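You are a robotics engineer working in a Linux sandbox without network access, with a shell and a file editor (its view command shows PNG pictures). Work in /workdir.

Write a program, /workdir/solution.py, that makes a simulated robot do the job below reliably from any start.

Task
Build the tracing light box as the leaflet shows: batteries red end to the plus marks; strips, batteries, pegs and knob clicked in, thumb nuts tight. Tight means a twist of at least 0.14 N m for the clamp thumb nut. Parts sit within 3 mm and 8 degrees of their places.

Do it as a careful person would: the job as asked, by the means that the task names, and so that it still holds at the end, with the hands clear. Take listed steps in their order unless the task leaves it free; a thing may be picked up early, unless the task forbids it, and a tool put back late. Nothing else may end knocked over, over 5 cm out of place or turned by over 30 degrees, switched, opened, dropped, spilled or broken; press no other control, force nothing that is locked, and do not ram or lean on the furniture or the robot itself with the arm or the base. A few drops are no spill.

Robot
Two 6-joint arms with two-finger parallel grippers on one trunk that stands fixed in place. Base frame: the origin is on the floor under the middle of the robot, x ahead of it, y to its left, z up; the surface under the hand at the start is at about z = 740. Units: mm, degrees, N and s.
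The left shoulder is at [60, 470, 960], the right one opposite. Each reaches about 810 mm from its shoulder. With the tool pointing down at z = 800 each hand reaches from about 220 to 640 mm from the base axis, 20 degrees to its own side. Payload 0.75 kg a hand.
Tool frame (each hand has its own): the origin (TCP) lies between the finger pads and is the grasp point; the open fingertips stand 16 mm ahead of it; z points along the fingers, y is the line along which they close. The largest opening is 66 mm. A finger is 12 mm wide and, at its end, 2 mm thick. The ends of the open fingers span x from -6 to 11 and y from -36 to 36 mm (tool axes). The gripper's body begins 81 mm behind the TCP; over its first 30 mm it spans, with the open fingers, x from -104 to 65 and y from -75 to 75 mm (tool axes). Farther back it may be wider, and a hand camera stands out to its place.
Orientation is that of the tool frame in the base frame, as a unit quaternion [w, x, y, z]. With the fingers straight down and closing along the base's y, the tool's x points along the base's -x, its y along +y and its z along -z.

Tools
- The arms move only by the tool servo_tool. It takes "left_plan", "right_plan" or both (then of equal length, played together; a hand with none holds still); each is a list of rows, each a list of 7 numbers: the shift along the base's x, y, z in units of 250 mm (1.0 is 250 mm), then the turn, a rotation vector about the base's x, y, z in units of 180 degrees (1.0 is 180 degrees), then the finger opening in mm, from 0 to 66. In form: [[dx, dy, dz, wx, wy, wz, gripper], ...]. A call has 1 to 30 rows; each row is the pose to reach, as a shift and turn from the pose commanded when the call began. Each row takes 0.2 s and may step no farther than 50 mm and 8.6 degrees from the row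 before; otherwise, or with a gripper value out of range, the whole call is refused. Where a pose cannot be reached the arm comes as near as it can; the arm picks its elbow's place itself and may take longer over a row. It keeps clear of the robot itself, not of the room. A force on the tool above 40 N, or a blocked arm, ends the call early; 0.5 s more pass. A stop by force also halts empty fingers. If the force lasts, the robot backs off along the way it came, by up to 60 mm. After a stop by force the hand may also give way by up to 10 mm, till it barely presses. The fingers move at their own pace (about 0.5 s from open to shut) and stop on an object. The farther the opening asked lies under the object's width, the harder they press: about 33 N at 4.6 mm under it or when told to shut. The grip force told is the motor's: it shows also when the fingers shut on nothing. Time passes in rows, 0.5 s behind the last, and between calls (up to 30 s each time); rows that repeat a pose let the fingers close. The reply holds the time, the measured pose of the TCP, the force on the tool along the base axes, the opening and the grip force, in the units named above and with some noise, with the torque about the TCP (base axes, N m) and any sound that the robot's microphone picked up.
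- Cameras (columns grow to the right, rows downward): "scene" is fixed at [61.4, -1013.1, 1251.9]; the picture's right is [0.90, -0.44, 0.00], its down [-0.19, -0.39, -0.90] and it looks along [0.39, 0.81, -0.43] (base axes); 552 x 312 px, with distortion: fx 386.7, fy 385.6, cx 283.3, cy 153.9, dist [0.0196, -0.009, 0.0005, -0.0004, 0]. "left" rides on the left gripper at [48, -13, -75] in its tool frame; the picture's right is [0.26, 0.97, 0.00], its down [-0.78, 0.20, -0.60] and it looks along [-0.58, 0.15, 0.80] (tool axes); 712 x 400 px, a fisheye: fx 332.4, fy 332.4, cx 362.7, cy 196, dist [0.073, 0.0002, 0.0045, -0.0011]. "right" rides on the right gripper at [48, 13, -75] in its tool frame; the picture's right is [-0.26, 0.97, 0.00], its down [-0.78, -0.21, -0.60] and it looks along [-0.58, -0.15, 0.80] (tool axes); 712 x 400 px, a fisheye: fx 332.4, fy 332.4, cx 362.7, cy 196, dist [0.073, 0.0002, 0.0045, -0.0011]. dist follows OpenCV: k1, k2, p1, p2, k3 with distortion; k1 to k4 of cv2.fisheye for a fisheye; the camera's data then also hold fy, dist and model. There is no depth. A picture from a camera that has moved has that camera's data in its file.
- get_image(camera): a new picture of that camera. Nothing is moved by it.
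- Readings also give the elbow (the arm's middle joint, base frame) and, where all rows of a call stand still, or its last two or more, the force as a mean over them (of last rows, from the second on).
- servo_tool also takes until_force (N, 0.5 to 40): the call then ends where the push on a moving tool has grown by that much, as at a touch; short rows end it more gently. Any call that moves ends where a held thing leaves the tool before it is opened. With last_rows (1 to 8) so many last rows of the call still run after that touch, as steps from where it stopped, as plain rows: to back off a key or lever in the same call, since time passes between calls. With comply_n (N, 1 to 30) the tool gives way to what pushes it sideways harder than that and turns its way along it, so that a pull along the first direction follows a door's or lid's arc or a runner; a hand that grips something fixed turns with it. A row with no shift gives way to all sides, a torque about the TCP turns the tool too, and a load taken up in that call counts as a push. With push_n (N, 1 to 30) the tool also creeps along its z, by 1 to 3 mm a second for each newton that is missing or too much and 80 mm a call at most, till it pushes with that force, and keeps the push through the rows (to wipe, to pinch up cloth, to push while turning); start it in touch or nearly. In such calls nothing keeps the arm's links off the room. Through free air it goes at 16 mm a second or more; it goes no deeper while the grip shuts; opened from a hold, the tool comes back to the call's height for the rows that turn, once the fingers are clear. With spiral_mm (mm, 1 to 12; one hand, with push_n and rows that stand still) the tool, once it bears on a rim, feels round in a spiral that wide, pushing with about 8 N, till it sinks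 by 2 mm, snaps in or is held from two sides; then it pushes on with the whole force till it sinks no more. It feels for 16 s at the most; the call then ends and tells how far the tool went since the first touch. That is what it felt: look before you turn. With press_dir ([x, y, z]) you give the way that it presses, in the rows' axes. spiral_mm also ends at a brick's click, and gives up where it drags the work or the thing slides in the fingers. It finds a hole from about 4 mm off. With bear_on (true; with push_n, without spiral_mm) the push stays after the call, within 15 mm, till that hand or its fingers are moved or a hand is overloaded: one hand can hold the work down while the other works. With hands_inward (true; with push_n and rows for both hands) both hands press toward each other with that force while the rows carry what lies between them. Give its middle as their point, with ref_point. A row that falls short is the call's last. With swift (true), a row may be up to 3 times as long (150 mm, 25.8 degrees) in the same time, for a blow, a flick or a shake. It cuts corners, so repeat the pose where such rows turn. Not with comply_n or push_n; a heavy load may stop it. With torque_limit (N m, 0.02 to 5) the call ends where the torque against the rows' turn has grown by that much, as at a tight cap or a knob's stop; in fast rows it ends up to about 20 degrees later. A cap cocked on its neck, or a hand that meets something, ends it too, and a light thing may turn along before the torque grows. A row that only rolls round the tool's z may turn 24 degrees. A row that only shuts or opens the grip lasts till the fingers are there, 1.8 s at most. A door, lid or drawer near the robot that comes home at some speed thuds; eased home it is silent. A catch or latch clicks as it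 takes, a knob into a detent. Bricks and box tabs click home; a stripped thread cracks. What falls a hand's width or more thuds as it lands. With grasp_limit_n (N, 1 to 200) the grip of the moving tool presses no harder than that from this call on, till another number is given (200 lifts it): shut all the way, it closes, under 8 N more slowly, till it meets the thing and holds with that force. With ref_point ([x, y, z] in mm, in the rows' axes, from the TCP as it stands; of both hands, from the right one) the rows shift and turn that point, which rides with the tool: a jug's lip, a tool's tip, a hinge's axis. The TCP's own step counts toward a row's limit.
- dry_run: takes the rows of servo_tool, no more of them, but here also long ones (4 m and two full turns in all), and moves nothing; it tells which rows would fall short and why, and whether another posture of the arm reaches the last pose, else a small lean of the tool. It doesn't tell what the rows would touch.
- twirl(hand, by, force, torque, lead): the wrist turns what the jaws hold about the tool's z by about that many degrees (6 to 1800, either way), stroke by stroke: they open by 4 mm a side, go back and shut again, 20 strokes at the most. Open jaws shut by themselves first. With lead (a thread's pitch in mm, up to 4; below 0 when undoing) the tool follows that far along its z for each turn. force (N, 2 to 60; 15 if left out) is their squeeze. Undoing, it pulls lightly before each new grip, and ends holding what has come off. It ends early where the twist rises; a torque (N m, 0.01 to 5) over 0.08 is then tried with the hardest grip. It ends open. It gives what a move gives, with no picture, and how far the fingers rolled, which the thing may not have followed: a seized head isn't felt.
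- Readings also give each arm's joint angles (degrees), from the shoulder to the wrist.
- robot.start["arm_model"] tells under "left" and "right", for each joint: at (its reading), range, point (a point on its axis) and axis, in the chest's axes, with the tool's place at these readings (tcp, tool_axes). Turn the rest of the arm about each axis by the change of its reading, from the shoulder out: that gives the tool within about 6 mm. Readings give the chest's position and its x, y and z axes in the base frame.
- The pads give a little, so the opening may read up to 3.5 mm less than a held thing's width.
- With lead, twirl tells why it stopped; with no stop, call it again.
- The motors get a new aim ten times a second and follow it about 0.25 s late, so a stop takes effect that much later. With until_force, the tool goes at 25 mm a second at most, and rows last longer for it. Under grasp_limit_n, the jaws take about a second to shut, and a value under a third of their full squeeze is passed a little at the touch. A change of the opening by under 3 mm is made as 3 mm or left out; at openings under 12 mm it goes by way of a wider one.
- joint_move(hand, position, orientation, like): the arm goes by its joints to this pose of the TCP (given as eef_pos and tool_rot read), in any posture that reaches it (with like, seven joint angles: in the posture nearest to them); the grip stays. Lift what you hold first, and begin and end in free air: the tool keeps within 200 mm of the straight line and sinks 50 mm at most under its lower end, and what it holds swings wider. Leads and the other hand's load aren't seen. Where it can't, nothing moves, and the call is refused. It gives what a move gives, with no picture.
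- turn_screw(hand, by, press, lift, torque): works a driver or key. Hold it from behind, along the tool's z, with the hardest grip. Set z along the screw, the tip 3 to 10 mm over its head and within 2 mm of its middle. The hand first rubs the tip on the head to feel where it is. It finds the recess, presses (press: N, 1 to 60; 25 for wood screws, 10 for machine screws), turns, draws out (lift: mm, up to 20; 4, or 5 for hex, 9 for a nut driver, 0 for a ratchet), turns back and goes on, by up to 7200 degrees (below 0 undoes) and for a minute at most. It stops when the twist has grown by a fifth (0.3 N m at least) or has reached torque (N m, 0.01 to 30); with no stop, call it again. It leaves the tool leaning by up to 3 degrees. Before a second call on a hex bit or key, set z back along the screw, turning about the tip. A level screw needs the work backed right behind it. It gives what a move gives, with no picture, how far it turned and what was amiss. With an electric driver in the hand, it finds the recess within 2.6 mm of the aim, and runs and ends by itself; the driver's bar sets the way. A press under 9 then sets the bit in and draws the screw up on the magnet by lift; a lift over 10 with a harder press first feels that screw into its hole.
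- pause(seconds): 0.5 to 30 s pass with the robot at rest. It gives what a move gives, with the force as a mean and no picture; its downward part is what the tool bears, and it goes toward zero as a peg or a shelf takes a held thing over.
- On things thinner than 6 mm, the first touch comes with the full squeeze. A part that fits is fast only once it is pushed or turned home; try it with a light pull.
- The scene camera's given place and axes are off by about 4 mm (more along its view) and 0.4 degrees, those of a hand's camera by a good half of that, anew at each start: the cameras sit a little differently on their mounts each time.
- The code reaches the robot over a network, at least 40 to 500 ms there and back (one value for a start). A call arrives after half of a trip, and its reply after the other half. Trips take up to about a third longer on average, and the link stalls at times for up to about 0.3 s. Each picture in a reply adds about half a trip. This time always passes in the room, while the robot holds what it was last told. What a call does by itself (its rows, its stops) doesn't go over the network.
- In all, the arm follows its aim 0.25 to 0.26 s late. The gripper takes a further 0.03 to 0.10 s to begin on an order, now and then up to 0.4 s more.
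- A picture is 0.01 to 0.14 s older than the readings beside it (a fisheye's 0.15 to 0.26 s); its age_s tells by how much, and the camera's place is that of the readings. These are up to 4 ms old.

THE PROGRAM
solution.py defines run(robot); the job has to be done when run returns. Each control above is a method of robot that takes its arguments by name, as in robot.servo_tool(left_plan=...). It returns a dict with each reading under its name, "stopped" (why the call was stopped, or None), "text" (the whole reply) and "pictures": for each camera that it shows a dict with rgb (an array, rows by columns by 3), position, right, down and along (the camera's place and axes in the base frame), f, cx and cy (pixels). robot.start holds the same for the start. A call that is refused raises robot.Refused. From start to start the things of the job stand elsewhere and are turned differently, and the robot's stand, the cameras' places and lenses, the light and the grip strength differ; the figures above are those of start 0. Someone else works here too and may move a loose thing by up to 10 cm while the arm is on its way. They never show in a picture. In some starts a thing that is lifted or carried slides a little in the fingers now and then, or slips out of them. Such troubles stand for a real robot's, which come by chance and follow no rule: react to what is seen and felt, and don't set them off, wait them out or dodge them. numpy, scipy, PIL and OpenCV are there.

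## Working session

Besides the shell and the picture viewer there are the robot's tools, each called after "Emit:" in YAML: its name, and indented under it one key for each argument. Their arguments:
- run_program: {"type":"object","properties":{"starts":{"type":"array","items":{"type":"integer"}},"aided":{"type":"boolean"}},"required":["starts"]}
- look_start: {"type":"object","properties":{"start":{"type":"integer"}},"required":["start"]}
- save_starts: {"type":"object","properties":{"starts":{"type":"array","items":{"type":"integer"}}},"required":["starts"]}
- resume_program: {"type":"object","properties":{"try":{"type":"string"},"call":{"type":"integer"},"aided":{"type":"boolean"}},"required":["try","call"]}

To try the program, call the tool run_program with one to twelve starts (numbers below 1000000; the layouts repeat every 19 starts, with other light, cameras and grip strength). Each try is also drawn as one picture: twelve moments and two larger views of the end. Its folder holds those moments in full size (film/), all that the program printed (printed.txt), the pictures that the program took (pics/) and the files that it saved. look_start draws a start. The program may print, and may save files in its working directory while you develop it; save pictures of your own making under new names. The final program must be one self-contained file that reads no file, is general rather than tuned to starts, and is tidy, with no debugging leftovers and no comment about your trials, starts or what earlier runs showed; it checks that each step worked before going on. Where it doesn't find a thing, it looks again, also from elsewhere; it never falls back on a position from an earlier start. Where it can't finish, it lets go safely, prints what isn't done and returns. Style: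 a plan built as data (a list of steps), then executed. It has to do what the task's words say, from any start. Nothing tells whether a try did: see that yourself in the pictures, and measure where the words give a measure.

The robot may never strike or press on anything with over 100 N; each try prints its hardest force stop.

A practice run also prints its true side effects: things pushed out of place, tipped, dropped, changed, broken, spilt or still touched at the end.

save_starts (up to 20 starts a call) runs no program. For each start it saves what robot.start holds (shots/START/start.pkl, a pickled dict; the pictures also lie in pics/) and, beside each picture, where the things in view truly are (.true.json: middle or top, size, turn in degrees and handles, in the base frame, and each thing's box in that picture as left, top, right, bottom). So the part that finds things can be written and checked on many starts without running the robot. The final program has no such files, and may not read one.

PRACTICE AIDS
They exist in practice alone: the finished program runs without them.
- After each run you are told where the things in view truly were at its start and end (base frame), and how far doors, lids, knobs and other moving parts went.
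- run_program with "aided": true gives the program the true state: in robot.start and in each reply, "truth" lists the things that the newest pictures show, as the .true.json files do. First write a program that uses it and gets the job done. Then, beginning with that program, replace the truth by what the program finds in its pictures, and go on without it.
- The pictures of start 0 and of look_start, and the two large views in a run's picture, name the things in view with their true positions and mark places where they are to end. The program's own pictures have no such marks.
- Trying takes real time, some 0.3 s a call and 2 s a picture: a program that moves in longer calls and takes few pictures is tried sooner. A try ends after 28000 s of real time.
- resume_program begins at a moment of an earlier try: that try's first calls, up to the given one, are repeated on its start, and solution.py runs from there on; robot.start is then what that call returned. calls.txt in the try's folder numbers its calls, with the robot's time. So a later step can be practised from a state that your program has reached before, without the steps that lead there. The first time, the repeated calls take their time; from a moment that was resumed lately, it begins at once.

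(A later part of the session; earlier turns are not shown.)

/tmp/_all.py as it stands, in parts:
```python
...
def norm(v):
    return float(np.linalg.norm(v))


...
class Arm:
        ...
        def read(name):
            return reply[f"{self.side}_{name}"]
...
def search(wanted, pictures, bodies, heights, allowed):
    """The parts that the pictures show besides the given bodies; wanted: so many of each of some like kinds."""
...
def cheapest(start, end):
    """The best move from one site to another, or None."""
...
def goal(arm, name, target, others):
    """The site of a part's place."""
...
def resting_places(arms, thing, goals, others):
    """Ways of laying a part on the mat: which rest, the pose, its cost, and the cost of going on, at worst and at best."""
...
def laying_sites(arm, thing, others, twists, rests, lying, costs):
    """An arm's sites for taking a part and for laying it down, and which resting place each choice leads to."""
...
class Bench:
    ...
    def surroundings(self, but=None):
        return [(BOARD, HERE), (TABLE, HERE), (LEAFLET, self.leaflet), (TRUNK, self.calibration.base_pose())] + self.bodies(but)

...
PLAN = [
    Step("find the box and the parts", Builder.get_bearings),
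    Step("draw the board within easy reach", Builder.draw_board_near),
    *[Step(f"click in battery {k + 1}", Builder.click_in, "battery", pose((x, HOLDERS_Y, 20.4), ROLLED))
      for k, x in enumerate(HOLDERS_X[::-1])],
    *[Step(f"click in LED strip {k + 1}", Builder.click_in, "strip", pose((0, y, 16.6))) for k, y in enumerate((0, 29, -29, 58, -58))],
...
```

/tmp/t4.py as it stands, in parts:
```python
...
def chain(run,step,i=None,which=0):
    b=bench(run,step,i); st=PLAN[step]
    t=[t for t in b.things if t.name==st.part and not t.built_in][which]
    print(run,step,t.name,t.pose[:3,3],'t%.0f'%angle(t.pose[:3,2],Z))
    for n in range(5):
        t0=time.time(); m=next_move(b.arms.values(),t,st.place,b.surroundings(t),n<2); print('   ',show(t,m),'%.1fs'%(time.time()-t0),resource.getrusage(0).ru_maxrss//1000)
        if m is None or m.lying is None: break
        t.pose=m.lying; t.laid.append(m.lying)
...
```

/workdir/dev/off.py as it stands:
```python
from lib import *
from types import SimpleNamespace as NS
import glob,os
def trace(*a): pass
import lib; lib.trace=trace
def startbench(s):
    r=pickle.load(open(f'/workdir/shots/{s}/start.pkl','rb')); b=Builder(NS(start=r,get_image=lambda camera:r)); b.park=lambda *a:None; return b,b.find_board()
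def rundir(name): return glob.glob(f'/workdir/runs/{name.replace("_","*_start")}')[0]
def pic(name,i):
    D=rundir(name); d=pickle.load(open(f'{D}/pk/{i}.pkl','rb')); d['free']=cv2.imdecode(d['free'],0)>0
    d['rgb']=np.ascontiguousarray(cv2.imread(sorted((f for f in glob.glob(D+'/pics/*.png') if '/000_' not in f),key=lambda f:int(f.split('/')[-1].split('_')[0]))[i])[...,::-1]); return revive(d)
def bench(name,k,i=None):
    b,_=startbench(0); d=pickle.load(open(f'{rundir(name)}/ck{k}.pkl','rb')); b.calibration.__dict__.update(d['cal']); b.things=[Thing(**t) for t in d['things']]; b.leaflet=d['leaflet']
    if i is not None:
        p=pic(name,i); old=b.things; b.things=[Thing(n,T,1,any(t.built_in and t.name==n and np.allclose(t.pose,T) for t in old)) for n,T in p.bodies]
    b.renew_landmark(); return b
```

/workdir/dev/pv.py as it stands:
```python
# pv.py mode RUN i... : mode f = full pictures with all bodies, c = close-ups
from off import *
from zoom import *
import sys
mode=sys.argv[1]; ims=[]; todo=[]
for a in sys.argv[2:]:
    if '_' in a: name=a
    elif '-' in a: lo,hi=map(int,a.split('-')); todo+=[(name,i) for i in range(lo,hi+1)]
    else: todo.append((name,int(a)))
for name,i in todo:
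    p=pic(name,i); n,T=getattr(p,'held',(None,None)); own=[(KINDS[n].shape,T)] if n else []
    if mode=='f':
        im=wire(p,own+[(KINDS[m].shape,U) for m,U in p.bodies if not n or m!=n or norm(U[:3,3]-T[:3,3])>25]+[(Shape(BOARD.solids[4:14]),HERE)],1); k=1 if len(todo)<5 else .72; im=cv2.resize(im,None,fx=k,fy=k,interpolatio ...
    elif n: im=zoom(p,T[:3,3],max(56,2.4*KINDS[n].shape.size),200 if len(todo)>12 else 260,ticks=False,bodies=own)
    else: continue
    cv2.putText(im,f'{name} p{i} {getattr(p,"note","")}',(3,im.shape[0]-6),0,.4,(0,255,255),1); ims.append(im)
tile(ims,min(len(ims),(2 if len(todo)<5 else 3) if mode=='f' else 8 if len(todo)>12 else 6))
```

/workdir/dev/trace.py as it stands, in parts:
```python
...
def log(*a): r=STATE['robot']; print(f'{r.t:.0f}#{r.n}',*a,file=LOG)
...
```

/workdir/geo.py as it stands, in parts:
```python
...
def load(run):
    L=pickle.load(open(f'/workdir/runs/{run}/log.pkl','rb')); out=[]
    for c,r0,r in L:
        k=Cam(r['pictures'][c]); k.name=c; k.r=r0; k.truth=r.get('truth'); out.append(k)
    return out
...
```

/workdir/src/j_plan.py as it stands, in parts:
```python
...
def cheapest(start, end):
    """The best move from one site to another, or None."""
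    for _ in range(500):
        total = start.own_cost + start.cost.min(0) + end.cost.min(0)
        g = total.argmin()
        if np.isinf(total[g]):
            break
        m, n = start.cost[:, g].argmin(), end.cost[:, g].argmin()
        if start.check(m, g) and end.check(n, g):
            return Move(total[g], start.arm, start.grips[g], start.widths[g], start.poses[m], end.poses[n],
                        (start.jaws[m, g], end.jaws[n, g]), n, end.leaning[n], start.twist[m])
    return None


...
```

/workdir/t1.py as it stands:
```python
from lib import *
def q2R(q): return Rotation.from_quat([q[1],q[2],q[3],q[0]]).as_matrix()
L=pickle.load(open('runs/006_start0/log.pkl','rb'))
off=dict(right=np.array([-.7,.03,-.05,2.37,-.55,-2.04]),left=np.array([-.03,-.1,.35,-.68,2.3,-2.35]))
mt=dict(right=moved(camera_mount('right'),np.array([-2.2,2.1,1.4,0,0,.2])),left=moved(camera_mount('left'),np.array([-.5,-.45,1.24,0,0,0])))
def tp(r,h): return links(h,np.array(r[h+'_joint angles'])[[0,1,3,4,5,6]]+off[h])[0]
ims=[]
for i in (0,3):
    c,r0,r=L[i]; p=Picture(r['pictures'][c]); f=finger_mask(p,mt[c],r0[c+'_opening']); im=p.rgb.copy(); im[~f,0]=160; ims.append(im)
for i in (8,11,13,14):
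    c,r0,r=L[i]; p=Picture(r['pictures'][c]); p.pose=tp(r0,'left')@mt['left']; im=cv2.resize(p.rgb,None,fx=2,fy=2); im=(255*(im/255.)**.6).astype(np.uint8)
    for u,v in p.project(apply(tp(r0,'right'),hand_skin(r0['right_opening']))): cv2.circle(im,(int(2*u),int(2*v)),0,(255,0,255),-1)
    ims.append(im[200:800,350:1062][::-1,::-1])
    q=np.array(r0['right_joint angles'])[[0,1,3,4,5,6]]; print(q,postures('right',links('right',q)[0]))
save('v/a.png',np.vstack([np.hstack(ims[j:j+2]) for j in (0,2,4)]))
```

View /workdir/v/a.png

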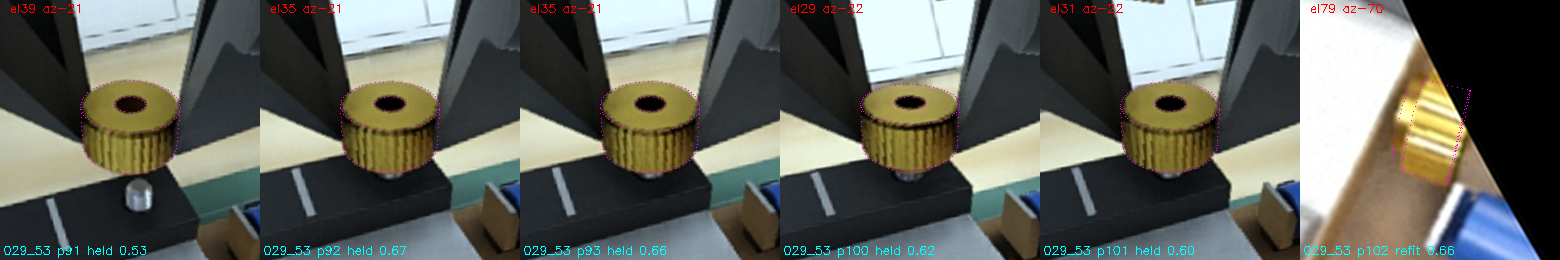

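```bash
cd /workdir && cat > /tmp/t16.py <<'EOF'
import glob,re,pickle,numpy as np
np.set_printoptions(precision=1,suppress=True)
ST=[(70, -78), (70, 78), (-70, -78), (-70, 78)]
for d in sorted(glob.glob('/workdir/runs/02[2-9]*')):
    try: L=open(d+'/log.txt').read().split('\n')
    except: continue
    cur=0; ast=None; lastp=None
    for l in L:
        m=re.match(r'(\d+)#(\d+) (.*)',l)
        if not m: continue
        r=m[3]
        if r.startswith('====='): cur=int(r.split()[1])
        if 14<=cur<=17:
            if r.startswith('held ') and 'back' not in r:
                i=int(re.search(r' p(\d+) ',r)[1]); T=pickle.load(open(f'{d}/pk/{i}.pkl','rb'))['held'][1]; p=T[:3,3]-np.r_[ST[cur-14],47.6]
                if ast and p[2]>-10: print(d[-11:],cur,m[1],i,'before',lastp,'after',p,ast)
                ast=None; lastp=p
            if r.startswith('astray'): ast=re.sub(r' +',' ',r)
EOF
python /tmp/t16.py; cat > /tmp/t17.py <<'EOF'
import glob,re,numpy as np
for d in sorted(glob.glob('/workdir/runs/02[569]*')):
    L=open(d+'/log.txt').read().split('\n'); cur=0; out=[]
    for l in L:
        m=re.match(r'(\d+)#(\d+) (.*)',l)
        if not m: continue
        r=m[3]
        if r.startswith('====='): cur=int(r.split()[1])
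        if 14<=cur<=17:
            if r.startswith('feel'): last=re.search(r'\[(.*)\]',r)[1].split()
            if r.startswith('inspect'): out.append('%s,%s,%s>%s'%(*last,re.search(r'\[(.*)\]',r)[1].split()[1]))
    print(d[-11:],'  '.join(out))
EOF
python /tmp/t17.py
```

```text
023_start20 15 1470 167 before [ 3.4 -0.1  7.1] after [ 3.9 -0.2 10.2] astray [3.4 7.1 0.2]
023_start20 15 1482 169 before [2.9 0.1 7.2] after [ 5.7 -1.7 13.6] astray [2.9 7.2 0.2]
023_start20 15 1502 171 before [ 2.2 -0.6  7.2] after [ 2.5 -1.  12.2] astray [2.3 7.3 0.8]
023_start20 15 1514 173 before [ 4.  -1.7  7.1] after [ 4.4 -1.8 14. ] astray [4.3 7.3 0.9]
023_start20 15 1528 175 before [3.4 0.9 7.1] after [ 7.3 -1.7 37.8] astray [3.5 7.3 1.2]
023_start20 17 2026 209 before [1.9 0.  4.4] after [ 1.3  0.5 13.3] astray [1.9 5. 3. ]
023_start24 17 1305 126 before [2.  1.2 4.3] after [ 1.2  0.7 11. ] astray [2.3 4.8 2.5]
025_start41 15 1284 124 before [-1.5 -0.4  4.9] after [-2.9 -0.1  7.5] astray [1.6 5.2 1.3]
025_start41 16 1487 136 before [0.9 3.7 5.5] after [ 0.7  3.6 11.3] astray [3.8 5.7 1.3]
029_start53 14 890 93 before [-1.6 -0.2  6.2] after [-2.6  0.   7. ] astray [1.6 6.7 2.7]
029_start53 14 907 95 before [-2.  -0.1  6.6] after [-3.1  0.4  7.4] astray [2.1 7. 2.4]
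029_start53 14 931 97 before [-1.9 -0.2  6.4] after [-2.9  0.3  7.1] astray [1.9 6.8 2.3]
029_start53 14 954 99 before [-2.2 -0.1  6.6] after [-3.2  0.3  7.4] astray [2.2 7. 2.2]
029_start53 14 979 101 before [-2.2 -0.2  6.6] after [-7.1  2.2 18.2] astray [2.2 7. 2.1]
029_start53 14 1289 126 before [  2.2  -1.8 -30.4] after [ 2.2 -3.1 12.9] astray [ 2.8 -30.3 0.2]
029_start53 14 1325 128 before [  2.3  -1.4 -31.3] after [ 1.4 -2.2 14.5] astray [ 2.7 -31.3 0.2]
029_start53 14 1362 130 before [  0.1  -1.6 -30.1] after [ 1.1 -2.9 12. ] astray [ 1.6 -29.9 0.9]
029_start53 14 1398 132 before [  2.7  -3.7 -31.2] after [ 1.9 -4.5 11.7] astray [ 4.6 -31.1 0.2]
029_start57 17 1553 124 before [-3.9 -7.3  2.4] after [-3.1 -6.1 12.3] astray [8.3 3.1 3.9]
029_start58 16 1744 178 before [1.5 0.6 4.1] after [ 2.9  1.5 11.1] astray [1.6 4.4 1.6]
025_start41 0.3,0.1,5.6>5.4  -1.,-0.2,4.7>4.6  0.2,0.4,5.2>3.9  0.,1.2,4.9>4.4
025_start44 -0.,-0.4,3.9>5.9  -0.7,0.3,3.8>3.9  0.2,0.5,4.7>3.9  0.9,0.5,4.4>4.3
025_start46 -0.1,-0.5,4.>5.1  -0.6,0.1,4.>4.4  0.2,0.5,4.2>4.3  0.4,0.3,4.5>3.4
025_start47 -0.5,-0.5,5.>5.  -1.1,0.2,4.7>5.3  0.5,0.7,5.2>3.9  0.6,0.7,4.6>3.6
025_start49 0.3,-1.7,4.6>6.2  -0.1,0.2,4.6>3.6  0.2,0.9,4.8>4.5  1.2,0.4,4.1>3.5
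026_start50 -0.9,-0.2,4.6>5.4  -1.1,-0.7,4.9>5.1  0.3,0.3,4.9>3.3  0.3,1.2,4.8>3.4
026_start51 0.3,-0.1,4.5>5.6  -0.4,0.1,4.3>4.1  0.8,-0.4,4.6>4.5  -0.1,0.4,3.9>4.5
026_start53 
026_start54 0.3,-0.8,4.6>4.6  -1.4,0.,5.3>5.4  0.2,0.3,4.7>4.7  1.3,0.1,4.3>3.7
026_start55 -1.1,-0.1,4.9>6.3  -0.2,-0.6,4.7>3.9  0.4,0.5,5.3>4.2  0.9,-0.1,4.>3.7
026_start56 
029_start53 0.4,1.2,-42.9>4.  0.4,1.2,-42.9>2.3  0.4,1.2,-42.9>2.4
029_start57 -0.3,-0.5,4.3>7.  0.1,-1.,4.4>5.9  1.,1.3,3.9>3.7  0.,1.2,5.1>4.
029_start58 -0.7,-0.3,3.6>5.1  -0.1,-0.,5.3>6.3  0.6,-0.4,3.4>4.3  -0.,1.1,4.2>3.6
029_start59 -0.3,0.3,4.>5.  0.,-0.1,4.>6.3  -1.8,-2.6,4.1>2.9  -0.4,1.2,4.8>3.1
029_start61 0.,-0.1,4.>5.6  -0.3,0.7,4.>5.6  0.4,0.4,7.>4.3  -0.,-0.2,4.7>4.4  -0.,-0.2,4.7>5.
029_start62 0.5,-0.1,4.>3.7  0.2,0.5,2.2>5.2  0.2,0.5,2.2>5.5  0.5,-0.3,4.2>3.4  0.7,-0.2,4.5>4.3
```

```bash
cd /workdir && ./lg 029_58 10 10 | cut -c1-170 | head -60; echo; ./lg 029_59 9 9 | cut -c1-170 | head -50
```

```text
655#294 ===== 10 click in LED strip 5
655#294 move strip [161.3 -352.5 -2.6] t88 w1.18 None
655#294 TROUBLE the strip cannot be taken
667#297 NOREG p74 0.76 n12
667#297 refit strip [162.6 -353.1 -4. ] t90 w1.29 AMB p74 m0.76
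672#299 refit strip [162.9 -353. -4.2] t87 w1.30 AMB p75 m0.64
681#302 refit strip [161.8 -351.9 -1.6] t90 w1.25 AMB p76 m0.74
687#304 NOREG p77 0.00 n0
687#304 refit strip [162.1 -352.5 -5.7] t96 w1.12 AMB p77 m0.00
697#307 refit strip [161.9 -352. -4.4] t84 w1.29 p78 m0.56
697#307 move strip [161.9 -352. -4.4] t84 w1.29 None
697#307 TROUBLE the strip cannot be taken
707#310 refit strip [162.2 -352.4 -3.8] t90 w1.30 AMB p79 m0.89
712#312 refit strip [162.8 -352. -4.5] t87 w1.33 AMB p80 m0.66
721#315 refit strip [161.8 -351.9 -3. ] t91 w1.24 AMB p81 m0.73
727#317 NOREG p82 0.00 n0
727#317 refit strip [162.2 -352.1 -5.5] t94 w1.18 AMB p82 m0.00
737#320 refit strip [161.6 -352. -4.2] t89 w1.31 p83 m0.56
737#320 move strip [161.6 -352. -4.2] t89 w1.31 None
737#320 TROUBLE the strip cannot be taken
747#323 refit strip [162.2 -352.2 -3.7] t90 w1.30 AMB p84 m0.91
752#325 refit strip [162.8 -351.9 -4.2] t86 w1.33 AMB p85 m0.64
762#328 refit strip [161.7 -351.7 -2.5] t91 w1.23 AMB p86 m0.71
767#330 NOREG p87 0.00 n0
767#330 refit strip [162.1 -352. -5. ] t94 w1.18 AMB p87 m0.00
777#333 refit strip [161.8 -352. -4.2] t88 w1.35 p88 m0.55
789#337 NOREG p89 0.60 n31
834#360 NOREG p100 0.00 n0
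837#362 NOREG p101 0.00 n0
840#364 stock missing [] weak ['nut [-214.8 153.1 6.6] t1 w0.86']
840#364 move strip [160.9 -352.1 -2.1] t88 w1.20 None
840#364 TROUBLE the strip cannot be taken
848#366 refit strip [162.2 -352.6 -3.7] t90 w1.28 AMB p103 m0.83
853#368 refit strip [162.6 -352.5 -4.2] t86 w1.32 AMB p104 m0.65
862#371 refit strip [161.7 -351.9 -2.9] t91 w1.25 AMB p105 m0.72
868#373 NOREG p106 0.00 n0
868#373 refit strip [162. -352.2 -5.1] t92 w1.19 AMB p106 m0.00
878#376 refit strip [162.2 -352.1 -4.1] t84 w1.39 p107 m0.56
878#376 move strip [162.2 -352.1 -4.1] t84 w1.39 None
878#376 TROUBLE the strip cannot be taken
888#379 refit strip [162.2 -352.3 -3.5] t90 w1.30 AMB p108 m0.79
894#381 refit strip [162.8 -352.3 -4.3] t86 w1.34 AMB p109 m0.64
903#384 refit strip [161.9 -351.9 -2.8] t91 w1.25 AMB p110 m0.72
909#386 NOREG p111 0.00 n0
909#386 refit strip [162.3 -351.9 -4.8] t92 w1.21 AMB p111 m0.00
918#389 refit strip [162.3 -352. -3.8] t84 w1.36 p112 m0.55
918#389 move strip [162.3 -352. -3.8] t84 w1.36 right c13.3 tilt6/52 w13 j34/20 tip[0. 1. 0.] LAY[40. -337.] t0 lean38 on1
926#391 refit strip [162.6 -352. -3. ] t91 w1.28 AMB p113 m0.74
929#393 refit strip [162.8 -351.9 -3.1] t88 w1.29 AMB p114 m0.64
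938#396 refit strip [161.8 -351.8 -1. ] t179 w1.22 AMB p115 m0.76
944#398 NOREG p116 0.00 n0
944#398 refit strip [162.3 -352.1 -3.5] t178 w1.13 AMB p116 m0.00
953#401 refit strip [162.1 -351.8 -3.3] t88 w1.27 p117 m0.54
966#405 miss [0.6 0.4 -2.1]
974#409 held 0.48 [5.4 -1.3 4.4 3.4 -0.7 1.1] SLID p118 m0.82 o 11.9
987#416 refit strip [22.9 -331.5 6.3] t6 w1.53 p119 m0.74
987#416 move strip [22.9 -331.5 6.3] t6 w1.53 right c2.1 tilt8/5 w12 j25/25 tip[0.1 0. -1. ]
991#418 refit strip [40.2 -323.6 7.9] t1 w1.51 p120 m0.80
991#418 move strip [40.2 -323.6 7.9] t1 w1.51 right c1.3 tilt9/10 w12 j25/25 tip[0.4 0. -2.5]
994#420 refit strip [40.9 -324. 7.1] t5 w1.53 p121 m0.75

516#239 ===== 9 click in LED strip 4
516#239 move strip [221. -393.6 -3.4] t87 w1.13 None
516#239 TROUBLE the strip cannot be taken
524#241 NOREG p54 0.00 n0
524#241 refit strip [220.6 -393. -3.6] t84 w1.39 AMB p54 m0.00
529#243 refit strip [220.9 -392.7 -2.9] t82 w1.48 p55 m0.79
529#243 move strip [95.5 -400.9 -2.8] t178 w1.09 right c43.5 tilt11/51 w12 j25/19 tip[-19.8 0. 1. ] LAY[-128. 31.] t90 lean40 on32
535#245 refit strip [95.5 -400.9 -2.8] t178 w-0.10 AMB p56 m0.75
535#245 relocate strip [89.4 -417.4 -4. ] t83 w-0.10 AMB p56 m0.75 True
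535#245 refit strip [89.4 -417.3 -3.7] t82 w1.48 AMB p56 m0.75
542#247 refit strip [89. -417.3 -3.4] t83 w1.49 p57 m0.64
542#247 move strip [89. -417.3 -3.4] t83 w1.49 right c16.6 tilt7/52 w13 j26/20 tip[-25. 1. 0.] LAY[0. -361.] t0 lean38 on8
548#249 refit strip [89.2 -416.8 -3.6] t85 w1.38 AMB p58 m0.74
554#251 refit strip [89.1 -416.6 -3.5] t88 w1.49 p59 m0.65
563#254 miss [0.3 0.6 0. ]
570#258 held 0.66 [17.8 -1.8 5.9 5.5 -0.4 0.3] SLID p60 m0.75 o 12.0
583#265 refit strip [15.5 -361.2 6.2] t88 w1.27 AMB p61 m0.78
589#267 refit strip [16.2 -361.9 5.7] t89 w1.56 p62 m0.66
589#267 move strip [16.2 -361.9 5.7] t89 w1.56 None
589#267 TROUBLE the strip cannot be taken
596#269 refit strip [16.4 -361.8 5.7] t90 w1.54 AMB p63 m0.74
601#271 refit strip [16.3 -361.8 5.6] t90 w1.65 p64 m0.66
601#271 move strip [16.3 -361.8 5.6] t90 w1.65 None
601#271 TROUBLE the strip cannot be taken
608#273 refit strip [16.2 -361.8 5.8] t90 w1.54 AMB p65 m0.74
613#275 refit strip [16.3 -361.8 5.5] t90 w1.64 p66 m0.67
613#275 move strip [220.9 -392.7 -2.9] t82 w1.48 right c21.8 tilt12/53 w13 j34/20 tip[0.3 -2. 0. ] LAY[-136. -297.] t0 lean38 on9
619#277 NOREG p67 0.00 n0
619#277 refit strip [220.4 -392.6 -3.1] t90 w1.47 AMB p67 m0.00
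623#279 refit strip [221. -392.7 -2.4] t85 w1.46 p68 m0.76
630#282 miss [-0.8 -0.9 -0. ]
639#286 held 0.48 [-4.9 -1.1 5.1 1.2 -3.6 -1.2] SLID p69 m0.61 o 12.0
651#293 refit strip [-137.2 -288.5 6.5] t5 w1.60 p70 m0.59
651#293 move strip [-137.2 -288.5 6.5] t5 w1.60 right c5.1 tilt7/5 w12 j25/25 tip[0.2 0. -2.5] LAY[-128. 31.] t0 lean0 on3
656#295 refit strip [-137.8 -287.7 7.3] t1 w1.56 p71 m0.69
660#297 miss [-0.1 0.7 0.2]
672#302 held 0.60 [0.5 0.2 -0.1 -0.1 -0. 0.3] p72 m0.67 o 10.8
681#308 refit strip [-126.8 31.7 7.2] t6 w1.49 p73 m0.69
681#308 move strip [-126.8 31.7 7.2] t6 w1.49 left c2.7 tilt16/15 w12 j25/25 tip[0.6 0. -2.4]
693#311 refit strip [-127.6 31.5 7.2] t1 w1.57 p74 m0.59
699#314 miss [-0.6 -0.5 0.8]
708#318 held 0.44 [-0.3 -0. 1.8 0.1 -1.9 0. ] p75 m0.67 o 10.8
712#320 feel 0 [-0.5 0.4 5.4] F0 10.8
714#321 feel 0 [0.7 0.5 0.8] F0 10.8
714#322 held 0.52 [1.7 0.2 -3.3 -4.2 2.9 1.1] SLID p76 m0.66 o 10.8
718#323 push 8 [-1.4 0.5 2.6] F8 10.8
721#324 > heard: snap
721#324 push 13 [-1.3 0.9 1.6] F11 11.2
729#330 inspect [1. 2.6 1.1] w1.43 f0.52 p77 m0.70
```

```bash
cd /workdir && cat /tmp/t4.py; cat > /tmp/t18.py <<'EOF'
from off import *
import time
np.set_printoptions(precision=1,suppress=True,linewidth=200)
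b=bench('029_59',9,62); p=pic('029_59',62); n,T=p.held
thing=min((t for t in b.things if t.name=='strip'),key=lambda t:norm((t.pose-T)[:3,3])); thing.pose=T; print(T)
target=PLAN[9].place; others=b.surroundings(thing); arms=list(b.arms.values())
goals=[goal(a,'strip',target,others) for a in arms]
rests,lying,own,worst,onward=resting_places(arms,thing,goals,others)
print(len(rests),[(r,(rests==r).sum(),np.sort((own+onward)[rests==r])[:3]) for r in set(rests)])
for arm in arms:
    s=laying_sites(arm,thing,others,(0,-12,12),rests,lying,own+onward)
    if s is None: print(arm.side,None); continue
    st,end,which=s
    print(arm.side,len(st.widths),np.isfinite(st.cost).any(0).sum(),np.isfinite(end.cost).any(0).sum(),[(r,np.isfinite(end.cost[rests[which]==r]).sum()) for r in set(rests)])
    t0=time.time(); m=cheapest(st,end); print(m and (m.cost,m.leaning),time.time()-t0,(end.jaws>0).sum(),[(r,np.isfinite(end.cost[rests[which]==r]).sum()) for r in set(rests)])
EOF
./py /tmp/t18.py
```

```text
from off import *
import resource
np.set_printoptions(precision=1,suppress=True,linewidth=200)
def show(t,m): return None if m is None else f'{m.arm.side} c{m.cost:.1f} tilt{tilt_of(m.start@m.grip):.0f}/{tilt_of(m.end@m.grip):.0f} w{m.width} j{m.jaws[0]:.0f}/{m.jaws[1]:.0f} tip{apply(m.grip,TIP)}'+('' if m.lying is None else f' LAY{m.lying[:2,3]} t{angle(m.lying[:3,2],Z):.0f} lean{askew(t.kind,m.end):.0f} on{m.onward:.1f}')
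def chain(run,step,i=None,which=0):
    b=bench(run,step,i); st=PLAN[step]
    t=[t for t in b.things if t.name==st.part and not t.built_in][which]
    print(run,step,t.name,t.pose[:3,3],'t%.0f'%angle(t.pose[:3,2],Z))
    for n in range(5):
        t0=time.time(); m=next_move(b.arms.values(),t,st.place,b.surroundings(t),n<2); print('   ',show(t,m),'%.1fs'%(time.time()-t0),resource.getrusage(0).ru_maxrss//1000)
        if m is None or m.lying is None: break
        t.pose=m.lying; t.laid.append(m.lying)
if __name__=='__main__':
    chain('023_45',10); chain('023_45',10,183); chain('023_27',10); chain('023_25',18); chain('023_20',19); chain('023_20',20); chain('023_45',6)
[[   1.     0.    -0.    16.2]
 [  -0.     0.    -1.  -361.9]
 [  -0.     1.     0.     5.7]
 [   0.     0.     0.     1. ]]
386 [(np.int64(0), np.int64(99), array([3.3, 3.6, 4. ])), (np.int64(1), np.int64(192), array([32.4, 32.4, 32.4])), (np.int64(2), np.int64(95), array([44.4, 44.4, 45. ]))]
left None
right 64 64 64 [(np.int64(0), np.int64(4834)), (np.int64(1), np.int64(24451)), (np.int64(2), np.int64(5067))]
None 0.2867090702056885 12 [(np.int64(0), np.int64(4382)), (np.int64(1), np.int64(24451)), (np.int64(2), np.int64(5067))]
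```

```bash
cd /workdir && sed -i 's/    for _ in range(500):/    for _ in range(6000):/' src/j_plan.py && ./py /tmp/t18.py | tail -1; cat > /tmp/t19.py <<'EOF'
exec(open('/tmp/t4.py').read().split('if __name__')[0])
chain('029_58',10); chain('029_59',9); chain('029_59',9,None,1)
EOF
./py /tmp/t19.py; ./lg 029_57 11 12 | cut -c1-170 | head -50
```

```text
(np.float64(14.64306908693711), np.True_) 0.39286208152770996 30 [(np.int64(0), np.int64(4203)), (np.int64(1), np.int64(24451)), (np.int64(2), np.int64(5067))]
029_58 10 strip [ 161.3 -352.5   -2.6] t88
    right c9.3 tilt2/52 w13 j26/20 tip[0. 1. 0.] LAY[  40. -337.] t0 lean38 on1.4 1.2s 145
    right c1.4 tilt10/10 w12 j25/25 tip[ 0.4  0.  -2.5] 0.0s 145
029_59 9 strip [ 221.  -393.6   -3.4] t87
    right c17.2 tilt6/52 w13 j26/20 tip[-25.2   2.    0. ] LAY[   0. -361.] t0 lean38 on8.5 0.9s 145
    right c4.7 tilt0/0 w12 j25/25 tip[ 0.  0. -4.] LAY[-128.   31.] t0 lean0 on3.4 0.7s 145
    left c2.7 tilt15/15 w12 j25/25 tip[ 0.6  0.  -2.4] 0.1s 145
029_59 9 strip [  95.5 -400.9   -2.8] t178
    right c43.5 tilt11/51 w12 j25/19 tip[-19.8   0.    1. ] LAY[-128.   31.] t90 lean40 on32.4 0.7s 145
    right c15.8 tilt0/52 w13 j26/20 tip[-25.  -1.   0.] LAY[   0. -361.] t0 lean38 on8.5 1.5s 145
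    right c8.5 tilt35/35 w12 j25/19 tip[-1.4  0.  -2. ] 0.0s 145
613#265 ===== 11 lay on the diffuser panel
613#265 move panel [31. 302.4 7.4] t7 w1.37 left c4.6 tilt18/15 w10 j23/23 tip[-0.3 -85. 6. ]
623#268 NOREG p61 0.60 n31
623#268 refit panel [30.7 302.6 5.5] t8 w1.06 p61 m0.60
642#277 miss [-4. -0.2 -4.1]
644#279 TROUBLE the fingers missed the panel
656#286 refit panel [32.4 307.1 4.9] t12 w0.97 p62 m0.72
661#288 refit panel [33.6 307.8 7.1] t11 w0.97 p63 m0.63
670#291 refit panel [32.9 307.4 6.4] t9 w0.95 p64 m0.60
675#293 refit panel [33.7 306.4 6.1] t8 w0.99 p65 m0.85
684#296 refit panel [34.1 306.3 6.1] t8 w1.00 p66 m0.60
684#296 move panel [34.1 306.3 6.1] t8 w1.00 left c4.6 tilt18/15 w10 j23/23 tip[0.3 85. 6. ]
693#299 NOREG p67 0.31 n42
693#299 refit panel [35. 305.8 9.8] t6 w1.09 p67 m0.31
698#301 miss [0.3 0.5 0.1]
704#304 > stopped in row 6 (left hand): the held thing left the tool; the commanded pose is now the measured one
705#305 TROUBLE the panel slipped out of the fingers
716#312 refit panel [40.5 226.5 2. ] t0 w0.43 p68 m0.61
716#312 relocate panel [54.2 276.2 8. ] t2 w0.43 p68 m0.61 True
716#312 refit panel [54.7 273.7 9.2] t0 w1.49 p68 m0.61
716#312 move panel [54.7 273.7 9.2] t0 w1.49 left c5.0 tilt15/15 w10 j23/23 tip[-0.3 -85. 6. ]
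720#314 NOREG p69 0.48 n17
720#314 refit panel [55.9 273.2 9.8] t0 w1.41 p69 m0.48
727#317 miss [-1.2 0.5 0.2]
735#321 held 0.68 [2.4 -0. 0.1 -0.1 0. 0.1] p70 m0.80 o 9.4
739#323 feel 0 [0.3 0.2 12.5] F-2 9.4
741#324 feel 0 [-0.4 0.4 3.6] F-2 9.4
743#325 feel 0 [0.1 -0.3 -0.4] F-1 9.4
743#326 held 0.67 [-0.1 0. 0.1 -0. -0.2 -0. ] p71 m0.78 o 9.4
752#332 inspect [0.9 0.1 0.4] w1.36 f0.61 p72 m0.79
752#332 ===== 12 put the scale bar on the near studs
752#332 move scale bar [-179.2 225.6 11.2] t8 w1.42 right c3.6 tilt13/10 w20 j33/33 tip[0. -63.8 -1. ]
766#335 refit scale bar [-177.8 226.9 8.8] t7 w1.26 p73 m0.63
771#337 miss [-0.5 -1. 0.4]
774#339 TROUBLE the fingers missed the scale bar
793#347 refit scale bar [-178.9 225.5 11.4] t2 w1.51 p74 m0.72
793#347 move scale bar [-178.9 225.5 11.4] t2 w1.51 left c3.2 tilt6/5 w20 j33/33 tip[0. 63.9 -1. ]
798#349 refit scale bar [-178.5 224.1 9.4] t4 w1.47 p75 m0.61
803#351 miss [0.3 0.3 -0.4]
810#355 held 0.52 [-0.1 0.5 -2. -0.2 1.3 -0.8] p76 m0.57 o 19.1
815#357 feel 0 [0.5 0.3 9.3] F-3 19.1
817#358 feel 0 [0.2 0.6 2. ] F-2 19.1
820#359 feel 0 [0.9 -0.2 0.4] F4 19.1
820#360 held 0.44 [-0.1 -0.4 0.7 0.2 -0.2 0.7] p77 m0.61 o 19.1
828#366 inspect [0.1 0. 1.2] w1.31 f0.66 p78 m0.60
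```

```bash
cd /workdir && grep -n -E "^ *33[5-9]\b" runs/029_start57/calls.txt | cut -c1-260; ./lg 029_61 12 12 | cut -c1-150 | head -64; ./py dev/pv.py f 029_57 61 73 029_61 77 78
```

```text
335:335 766.2 s get_image
336:336 768.8 s servo_tool
337:337 770.8 s servo_tool
338:338 772.2 s servo_tool
339:339 774.4 s servo_tool
826#381 ===== 12 put the scale bar on the near studs
826#381 move scale bar [-179.6 224.9 14.1] t14 w1.34 left c3.1 tilt16/10 w20 j33/33 tip[0. 48.2 -1. ]
832#383 refit scale bar [-173.4 226.8 3.3] t11 w1.26 p81 m0.73
832#383 move scale bar [-173.4 226.8 3.3] t11 w1.26 left c5.2 tilt11/0 w20 j33/33 tip[0. 48. 2.]
841#386 refit scale bar [-176.8 226. 8.2] t6 w1.41 p82 m0.73
841#386 move scale bar [-176.8 226. 8.2] t6 w1.41 left c2.7 tilt6/0 w20 j33/33 tip[0. 30. -2.5]
851#389 refit scale bar [-175.7 221.3 6.4] t8 w1.47 p83 m0.73
856#391 miss [-0.9 -0.9 0.1]
863#395 held 0.45 [-0.7 0.1 -0.9 0.2 -0.3 -0. ] p84 m0.62 o 19.5
867#397 feel 0 [-0.1 1. 10. ] F-0 19.3
869#398 feel 0 [0.6 0.2 8.2] F2 19.2
875#399 feel 2 [1.8 1.3 8. ] F2 19.0
881#400 feel 2 [-1.6 0.9 8.3] F1 19.0
887#401 feel 2 [0.1 -0.6 7.7] F1 19.0
887#402 held 0.60 [-0.5 0.1 -0.5 0.2 -2.4 -0.2] p85 m0.61 o 19.0
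887#402 astray [1.1 11.6 2.3]
890#404 held 0.57 [0.4 0.2 -0.9 0.2 0.6 0.3] p86 m0.64 o 19.0
894#406 feel 0 [-1.8 1.3 8.7] F0 19.0
896#407 feel 0 [0.3 -0. 7.9] F5 19.0
902#408 feel 2 [-0.6 0.7 8. ] F1 19.0
908#409 feel 2 [1.2 0.9 7.9] F0 19.0
914#410 feel 2 [-0.1 0.6 7.9] F1 19.0
914#411 held 0.55 [-0.4 -0.2 -0.7 0. -1.9 -0.2] p87 m0.62 o 19.0
914#411 astray [0.4 11.1 1.8]
916#413 held 0.56 [0.4 0.2 -0.6 0.2 0.2 0.2] p88 m0.65 o 19.0
920#415 feel 0 [1.7 0.3 11. ] F1 19.0
922#416 feel 0 [1.2 -0. 8.1] F2 19.0
924#417 feel 0 [1.8 -0.3 8. ] F5 19.0
930#418 feel 2 [-0.1 0.5 7.9] F-1 19.0
936#419 feel 2 [0.2 0.8 7.8] F-1 19.0
942#420 feel 2 [0.7 -1.2 7.7] F0 19.0
942#421 held 0.53 [-0.5 0.2 -0.1 -0.2 -2.5 -0. ] p89 m0.64 o 19.0
942#421 astray [1.8 12.2 2.6]
945#423 held 0.56 [0.4 -0.1 -0.8 0.2 0.6 0. ] p90 m0.63 o 19.0
949#425 feel 0 [-1.2 1.4 10.4] F1 19.0
951#426 feel 0 [0.3 -0.5 7.7] F1 19.0
957#427 feel 2 [-1.8 1.2 8. ] F-0 19.0
963#428 feel 2 [2.1 -0.2 7.3] F2 19.0
969#429 feel 2 [-0.3 0. 7.2] F-0 19.0
969#430 held 0.61 [-0.5 0.4 -0.9 -0.7 -2.1 0.1] p91 m0.63 o 19.0
969#430 astray [0.8 11.2 2.1]
972#432 held 0.69 [0.1 0. -0.3 -0.4 0.1 -0.1] p92 m0.63 o 19.0
976#434 feel 0 [-0.5 0.5 11. ] F1 19.0
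978#435 feel 0 [1.2 -1.7 7.4] F1 19.0
980#436 feel 0 [1.2 -1.7 7. ] F5 19.0
986#437 feel 2 [-0.9 0.3 7.6] F1 19.0
992#438 feel 2 [0.6 1. 8.7] F0 19.0
998#439 feel 2 [-0.7 0.6 7.2] F-0 19.0
1004#440 feel 2 [0.5 0.7 7.5] F0 19.0
1004#441 held 0.73 [0. -0. -1.5 -0.4 -1.9 -0. ] SLID p93 m0.60 o 19.0
1004#441 astray [1.1 10.9 1.5]
1006#442 TROUBLE the scale bar does not go into its place
1008#444 held 0.73 [0.8 0.1 -0.5 -0.1 0.1 0.1] p94 m0.65 o 19.0
1026#453 refit scale bar [26.8 223. 3.6] t1 w1.50 p95 m0.73
1026#453 move scale bar [26.8 223. 3.6] t1 w1.50 left c2.4 tilt1/0 w20 j33/33 tip[0. -48. -1.]
1029#455 refit scale bar [27.1 223.2 2.6] t3 w1.49 p96 m0.78
1033#457 miss [0.2 -0.3 0.5]
1037#459 > stopped in row 6 (left hand): the held thing left the tool; the commanded pose is now the measured one
1038#460 TROUBLE the scale bar slipped out of the fingers
1048#467 refit scale bar [26.7 224.2 4. ] t0 w0.17 p97 m0.70
1048#467 relocate scale bar [24.9 225.4 4.8] t2 w0.17 p97 m0.70 True
1048#467 refit scale bar [25.2 225.4 3.9] t1 w1.54 p97 m0.70
1048#467 move scale bar [25.2 225.4 3.9] t1 w1.54 left c2.2 tilt1/0 w20 j33/33 tip[0. 48. -1.]
1052#469 refit scale bar [25.5 225.5 2.7] t1 w1.47 p98 m0.78
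```

View /workdir/v/a.png

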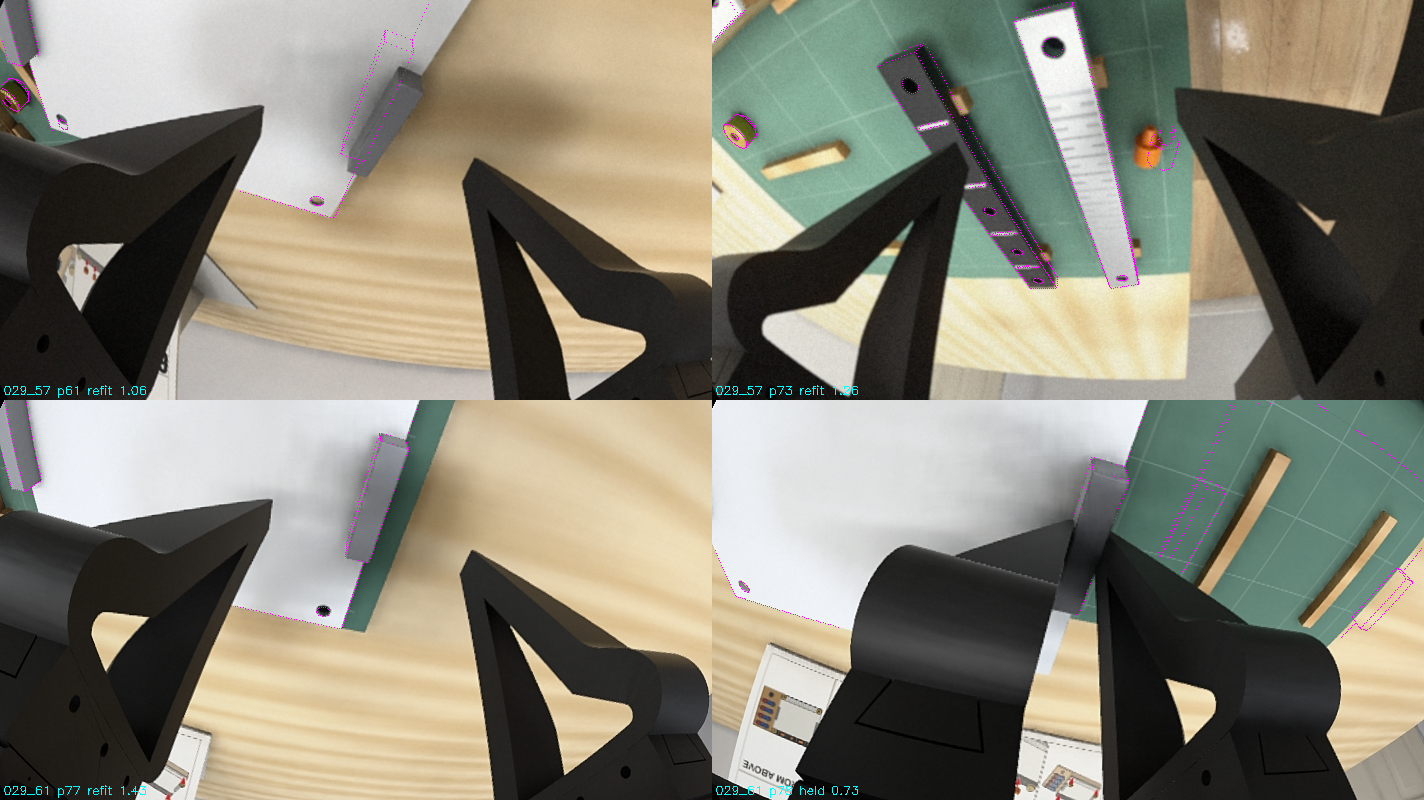

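```bash
cd /workdir && ./py dev/pv.py f 029_61 81 83 84 85
```

```text
(no output)
```

View /workdir/v/a.png

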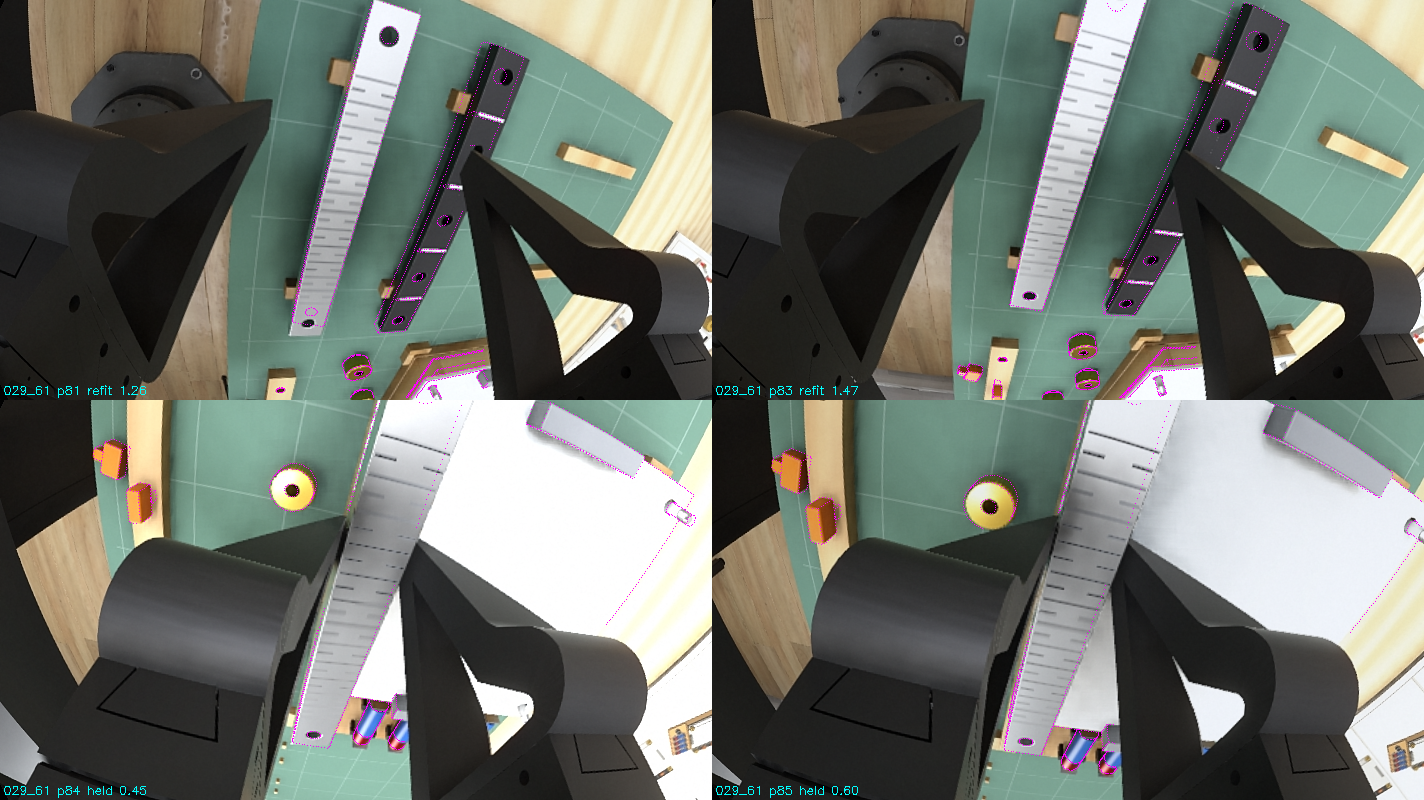

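```bash
cd /workdir && cat /tmp/t1.py; grep -n "on_flat_ground\|settled(" src/*.py
```

```text
from off import *
np.set_printoptions(precision=1,suppress=True,linewidth=200)
def lie(t): return f'{t.name} {t.pose[:3,3]} t{angle(t.pose[:3,2],Z):.0f} w{t.worth:.2f} {"AMB"*t.ambiguous}'
def tryit(run,step,ids,reloc=False):
    ps=[pic(run,i) for i in ids]; b=bench(run,step,ids[-1]); n,T=ps[-1].held
    t=min((t for t in b.things if t.name==n),key=lambda t:norm((t.pose-T)[:3,3])); t.pose=T; t0=time.time()
    ok=b.refit(t,ps); print(run,ids,ok,lie(t),'%.1fs'%(time.time()-t0))
    if reloc or not ok: print('   reloc',b.relocate(t,ps,130),lie(t),'%.1fs'%(time.time()-t0))
src/i_find.py:202:def settled(kind, T):
src/i_find.py:214:def on_flat_ground(kind, T):
src/i_find.py:298:        place, lift, lean = (0.6, 0.6, 1.5) if rest < 0 else (2, 0.8, 1.5) if on_flat_ground(kind, T) else (2, 4, 7)
src/l_hands.py:27:        flat = on_flat_ground(kind, thing.pose)
src/l_hands.py:29:        guess = settled(kind, thing.pose) if flat and askew(kind, thing.pose) < 15 else thing.pose
```

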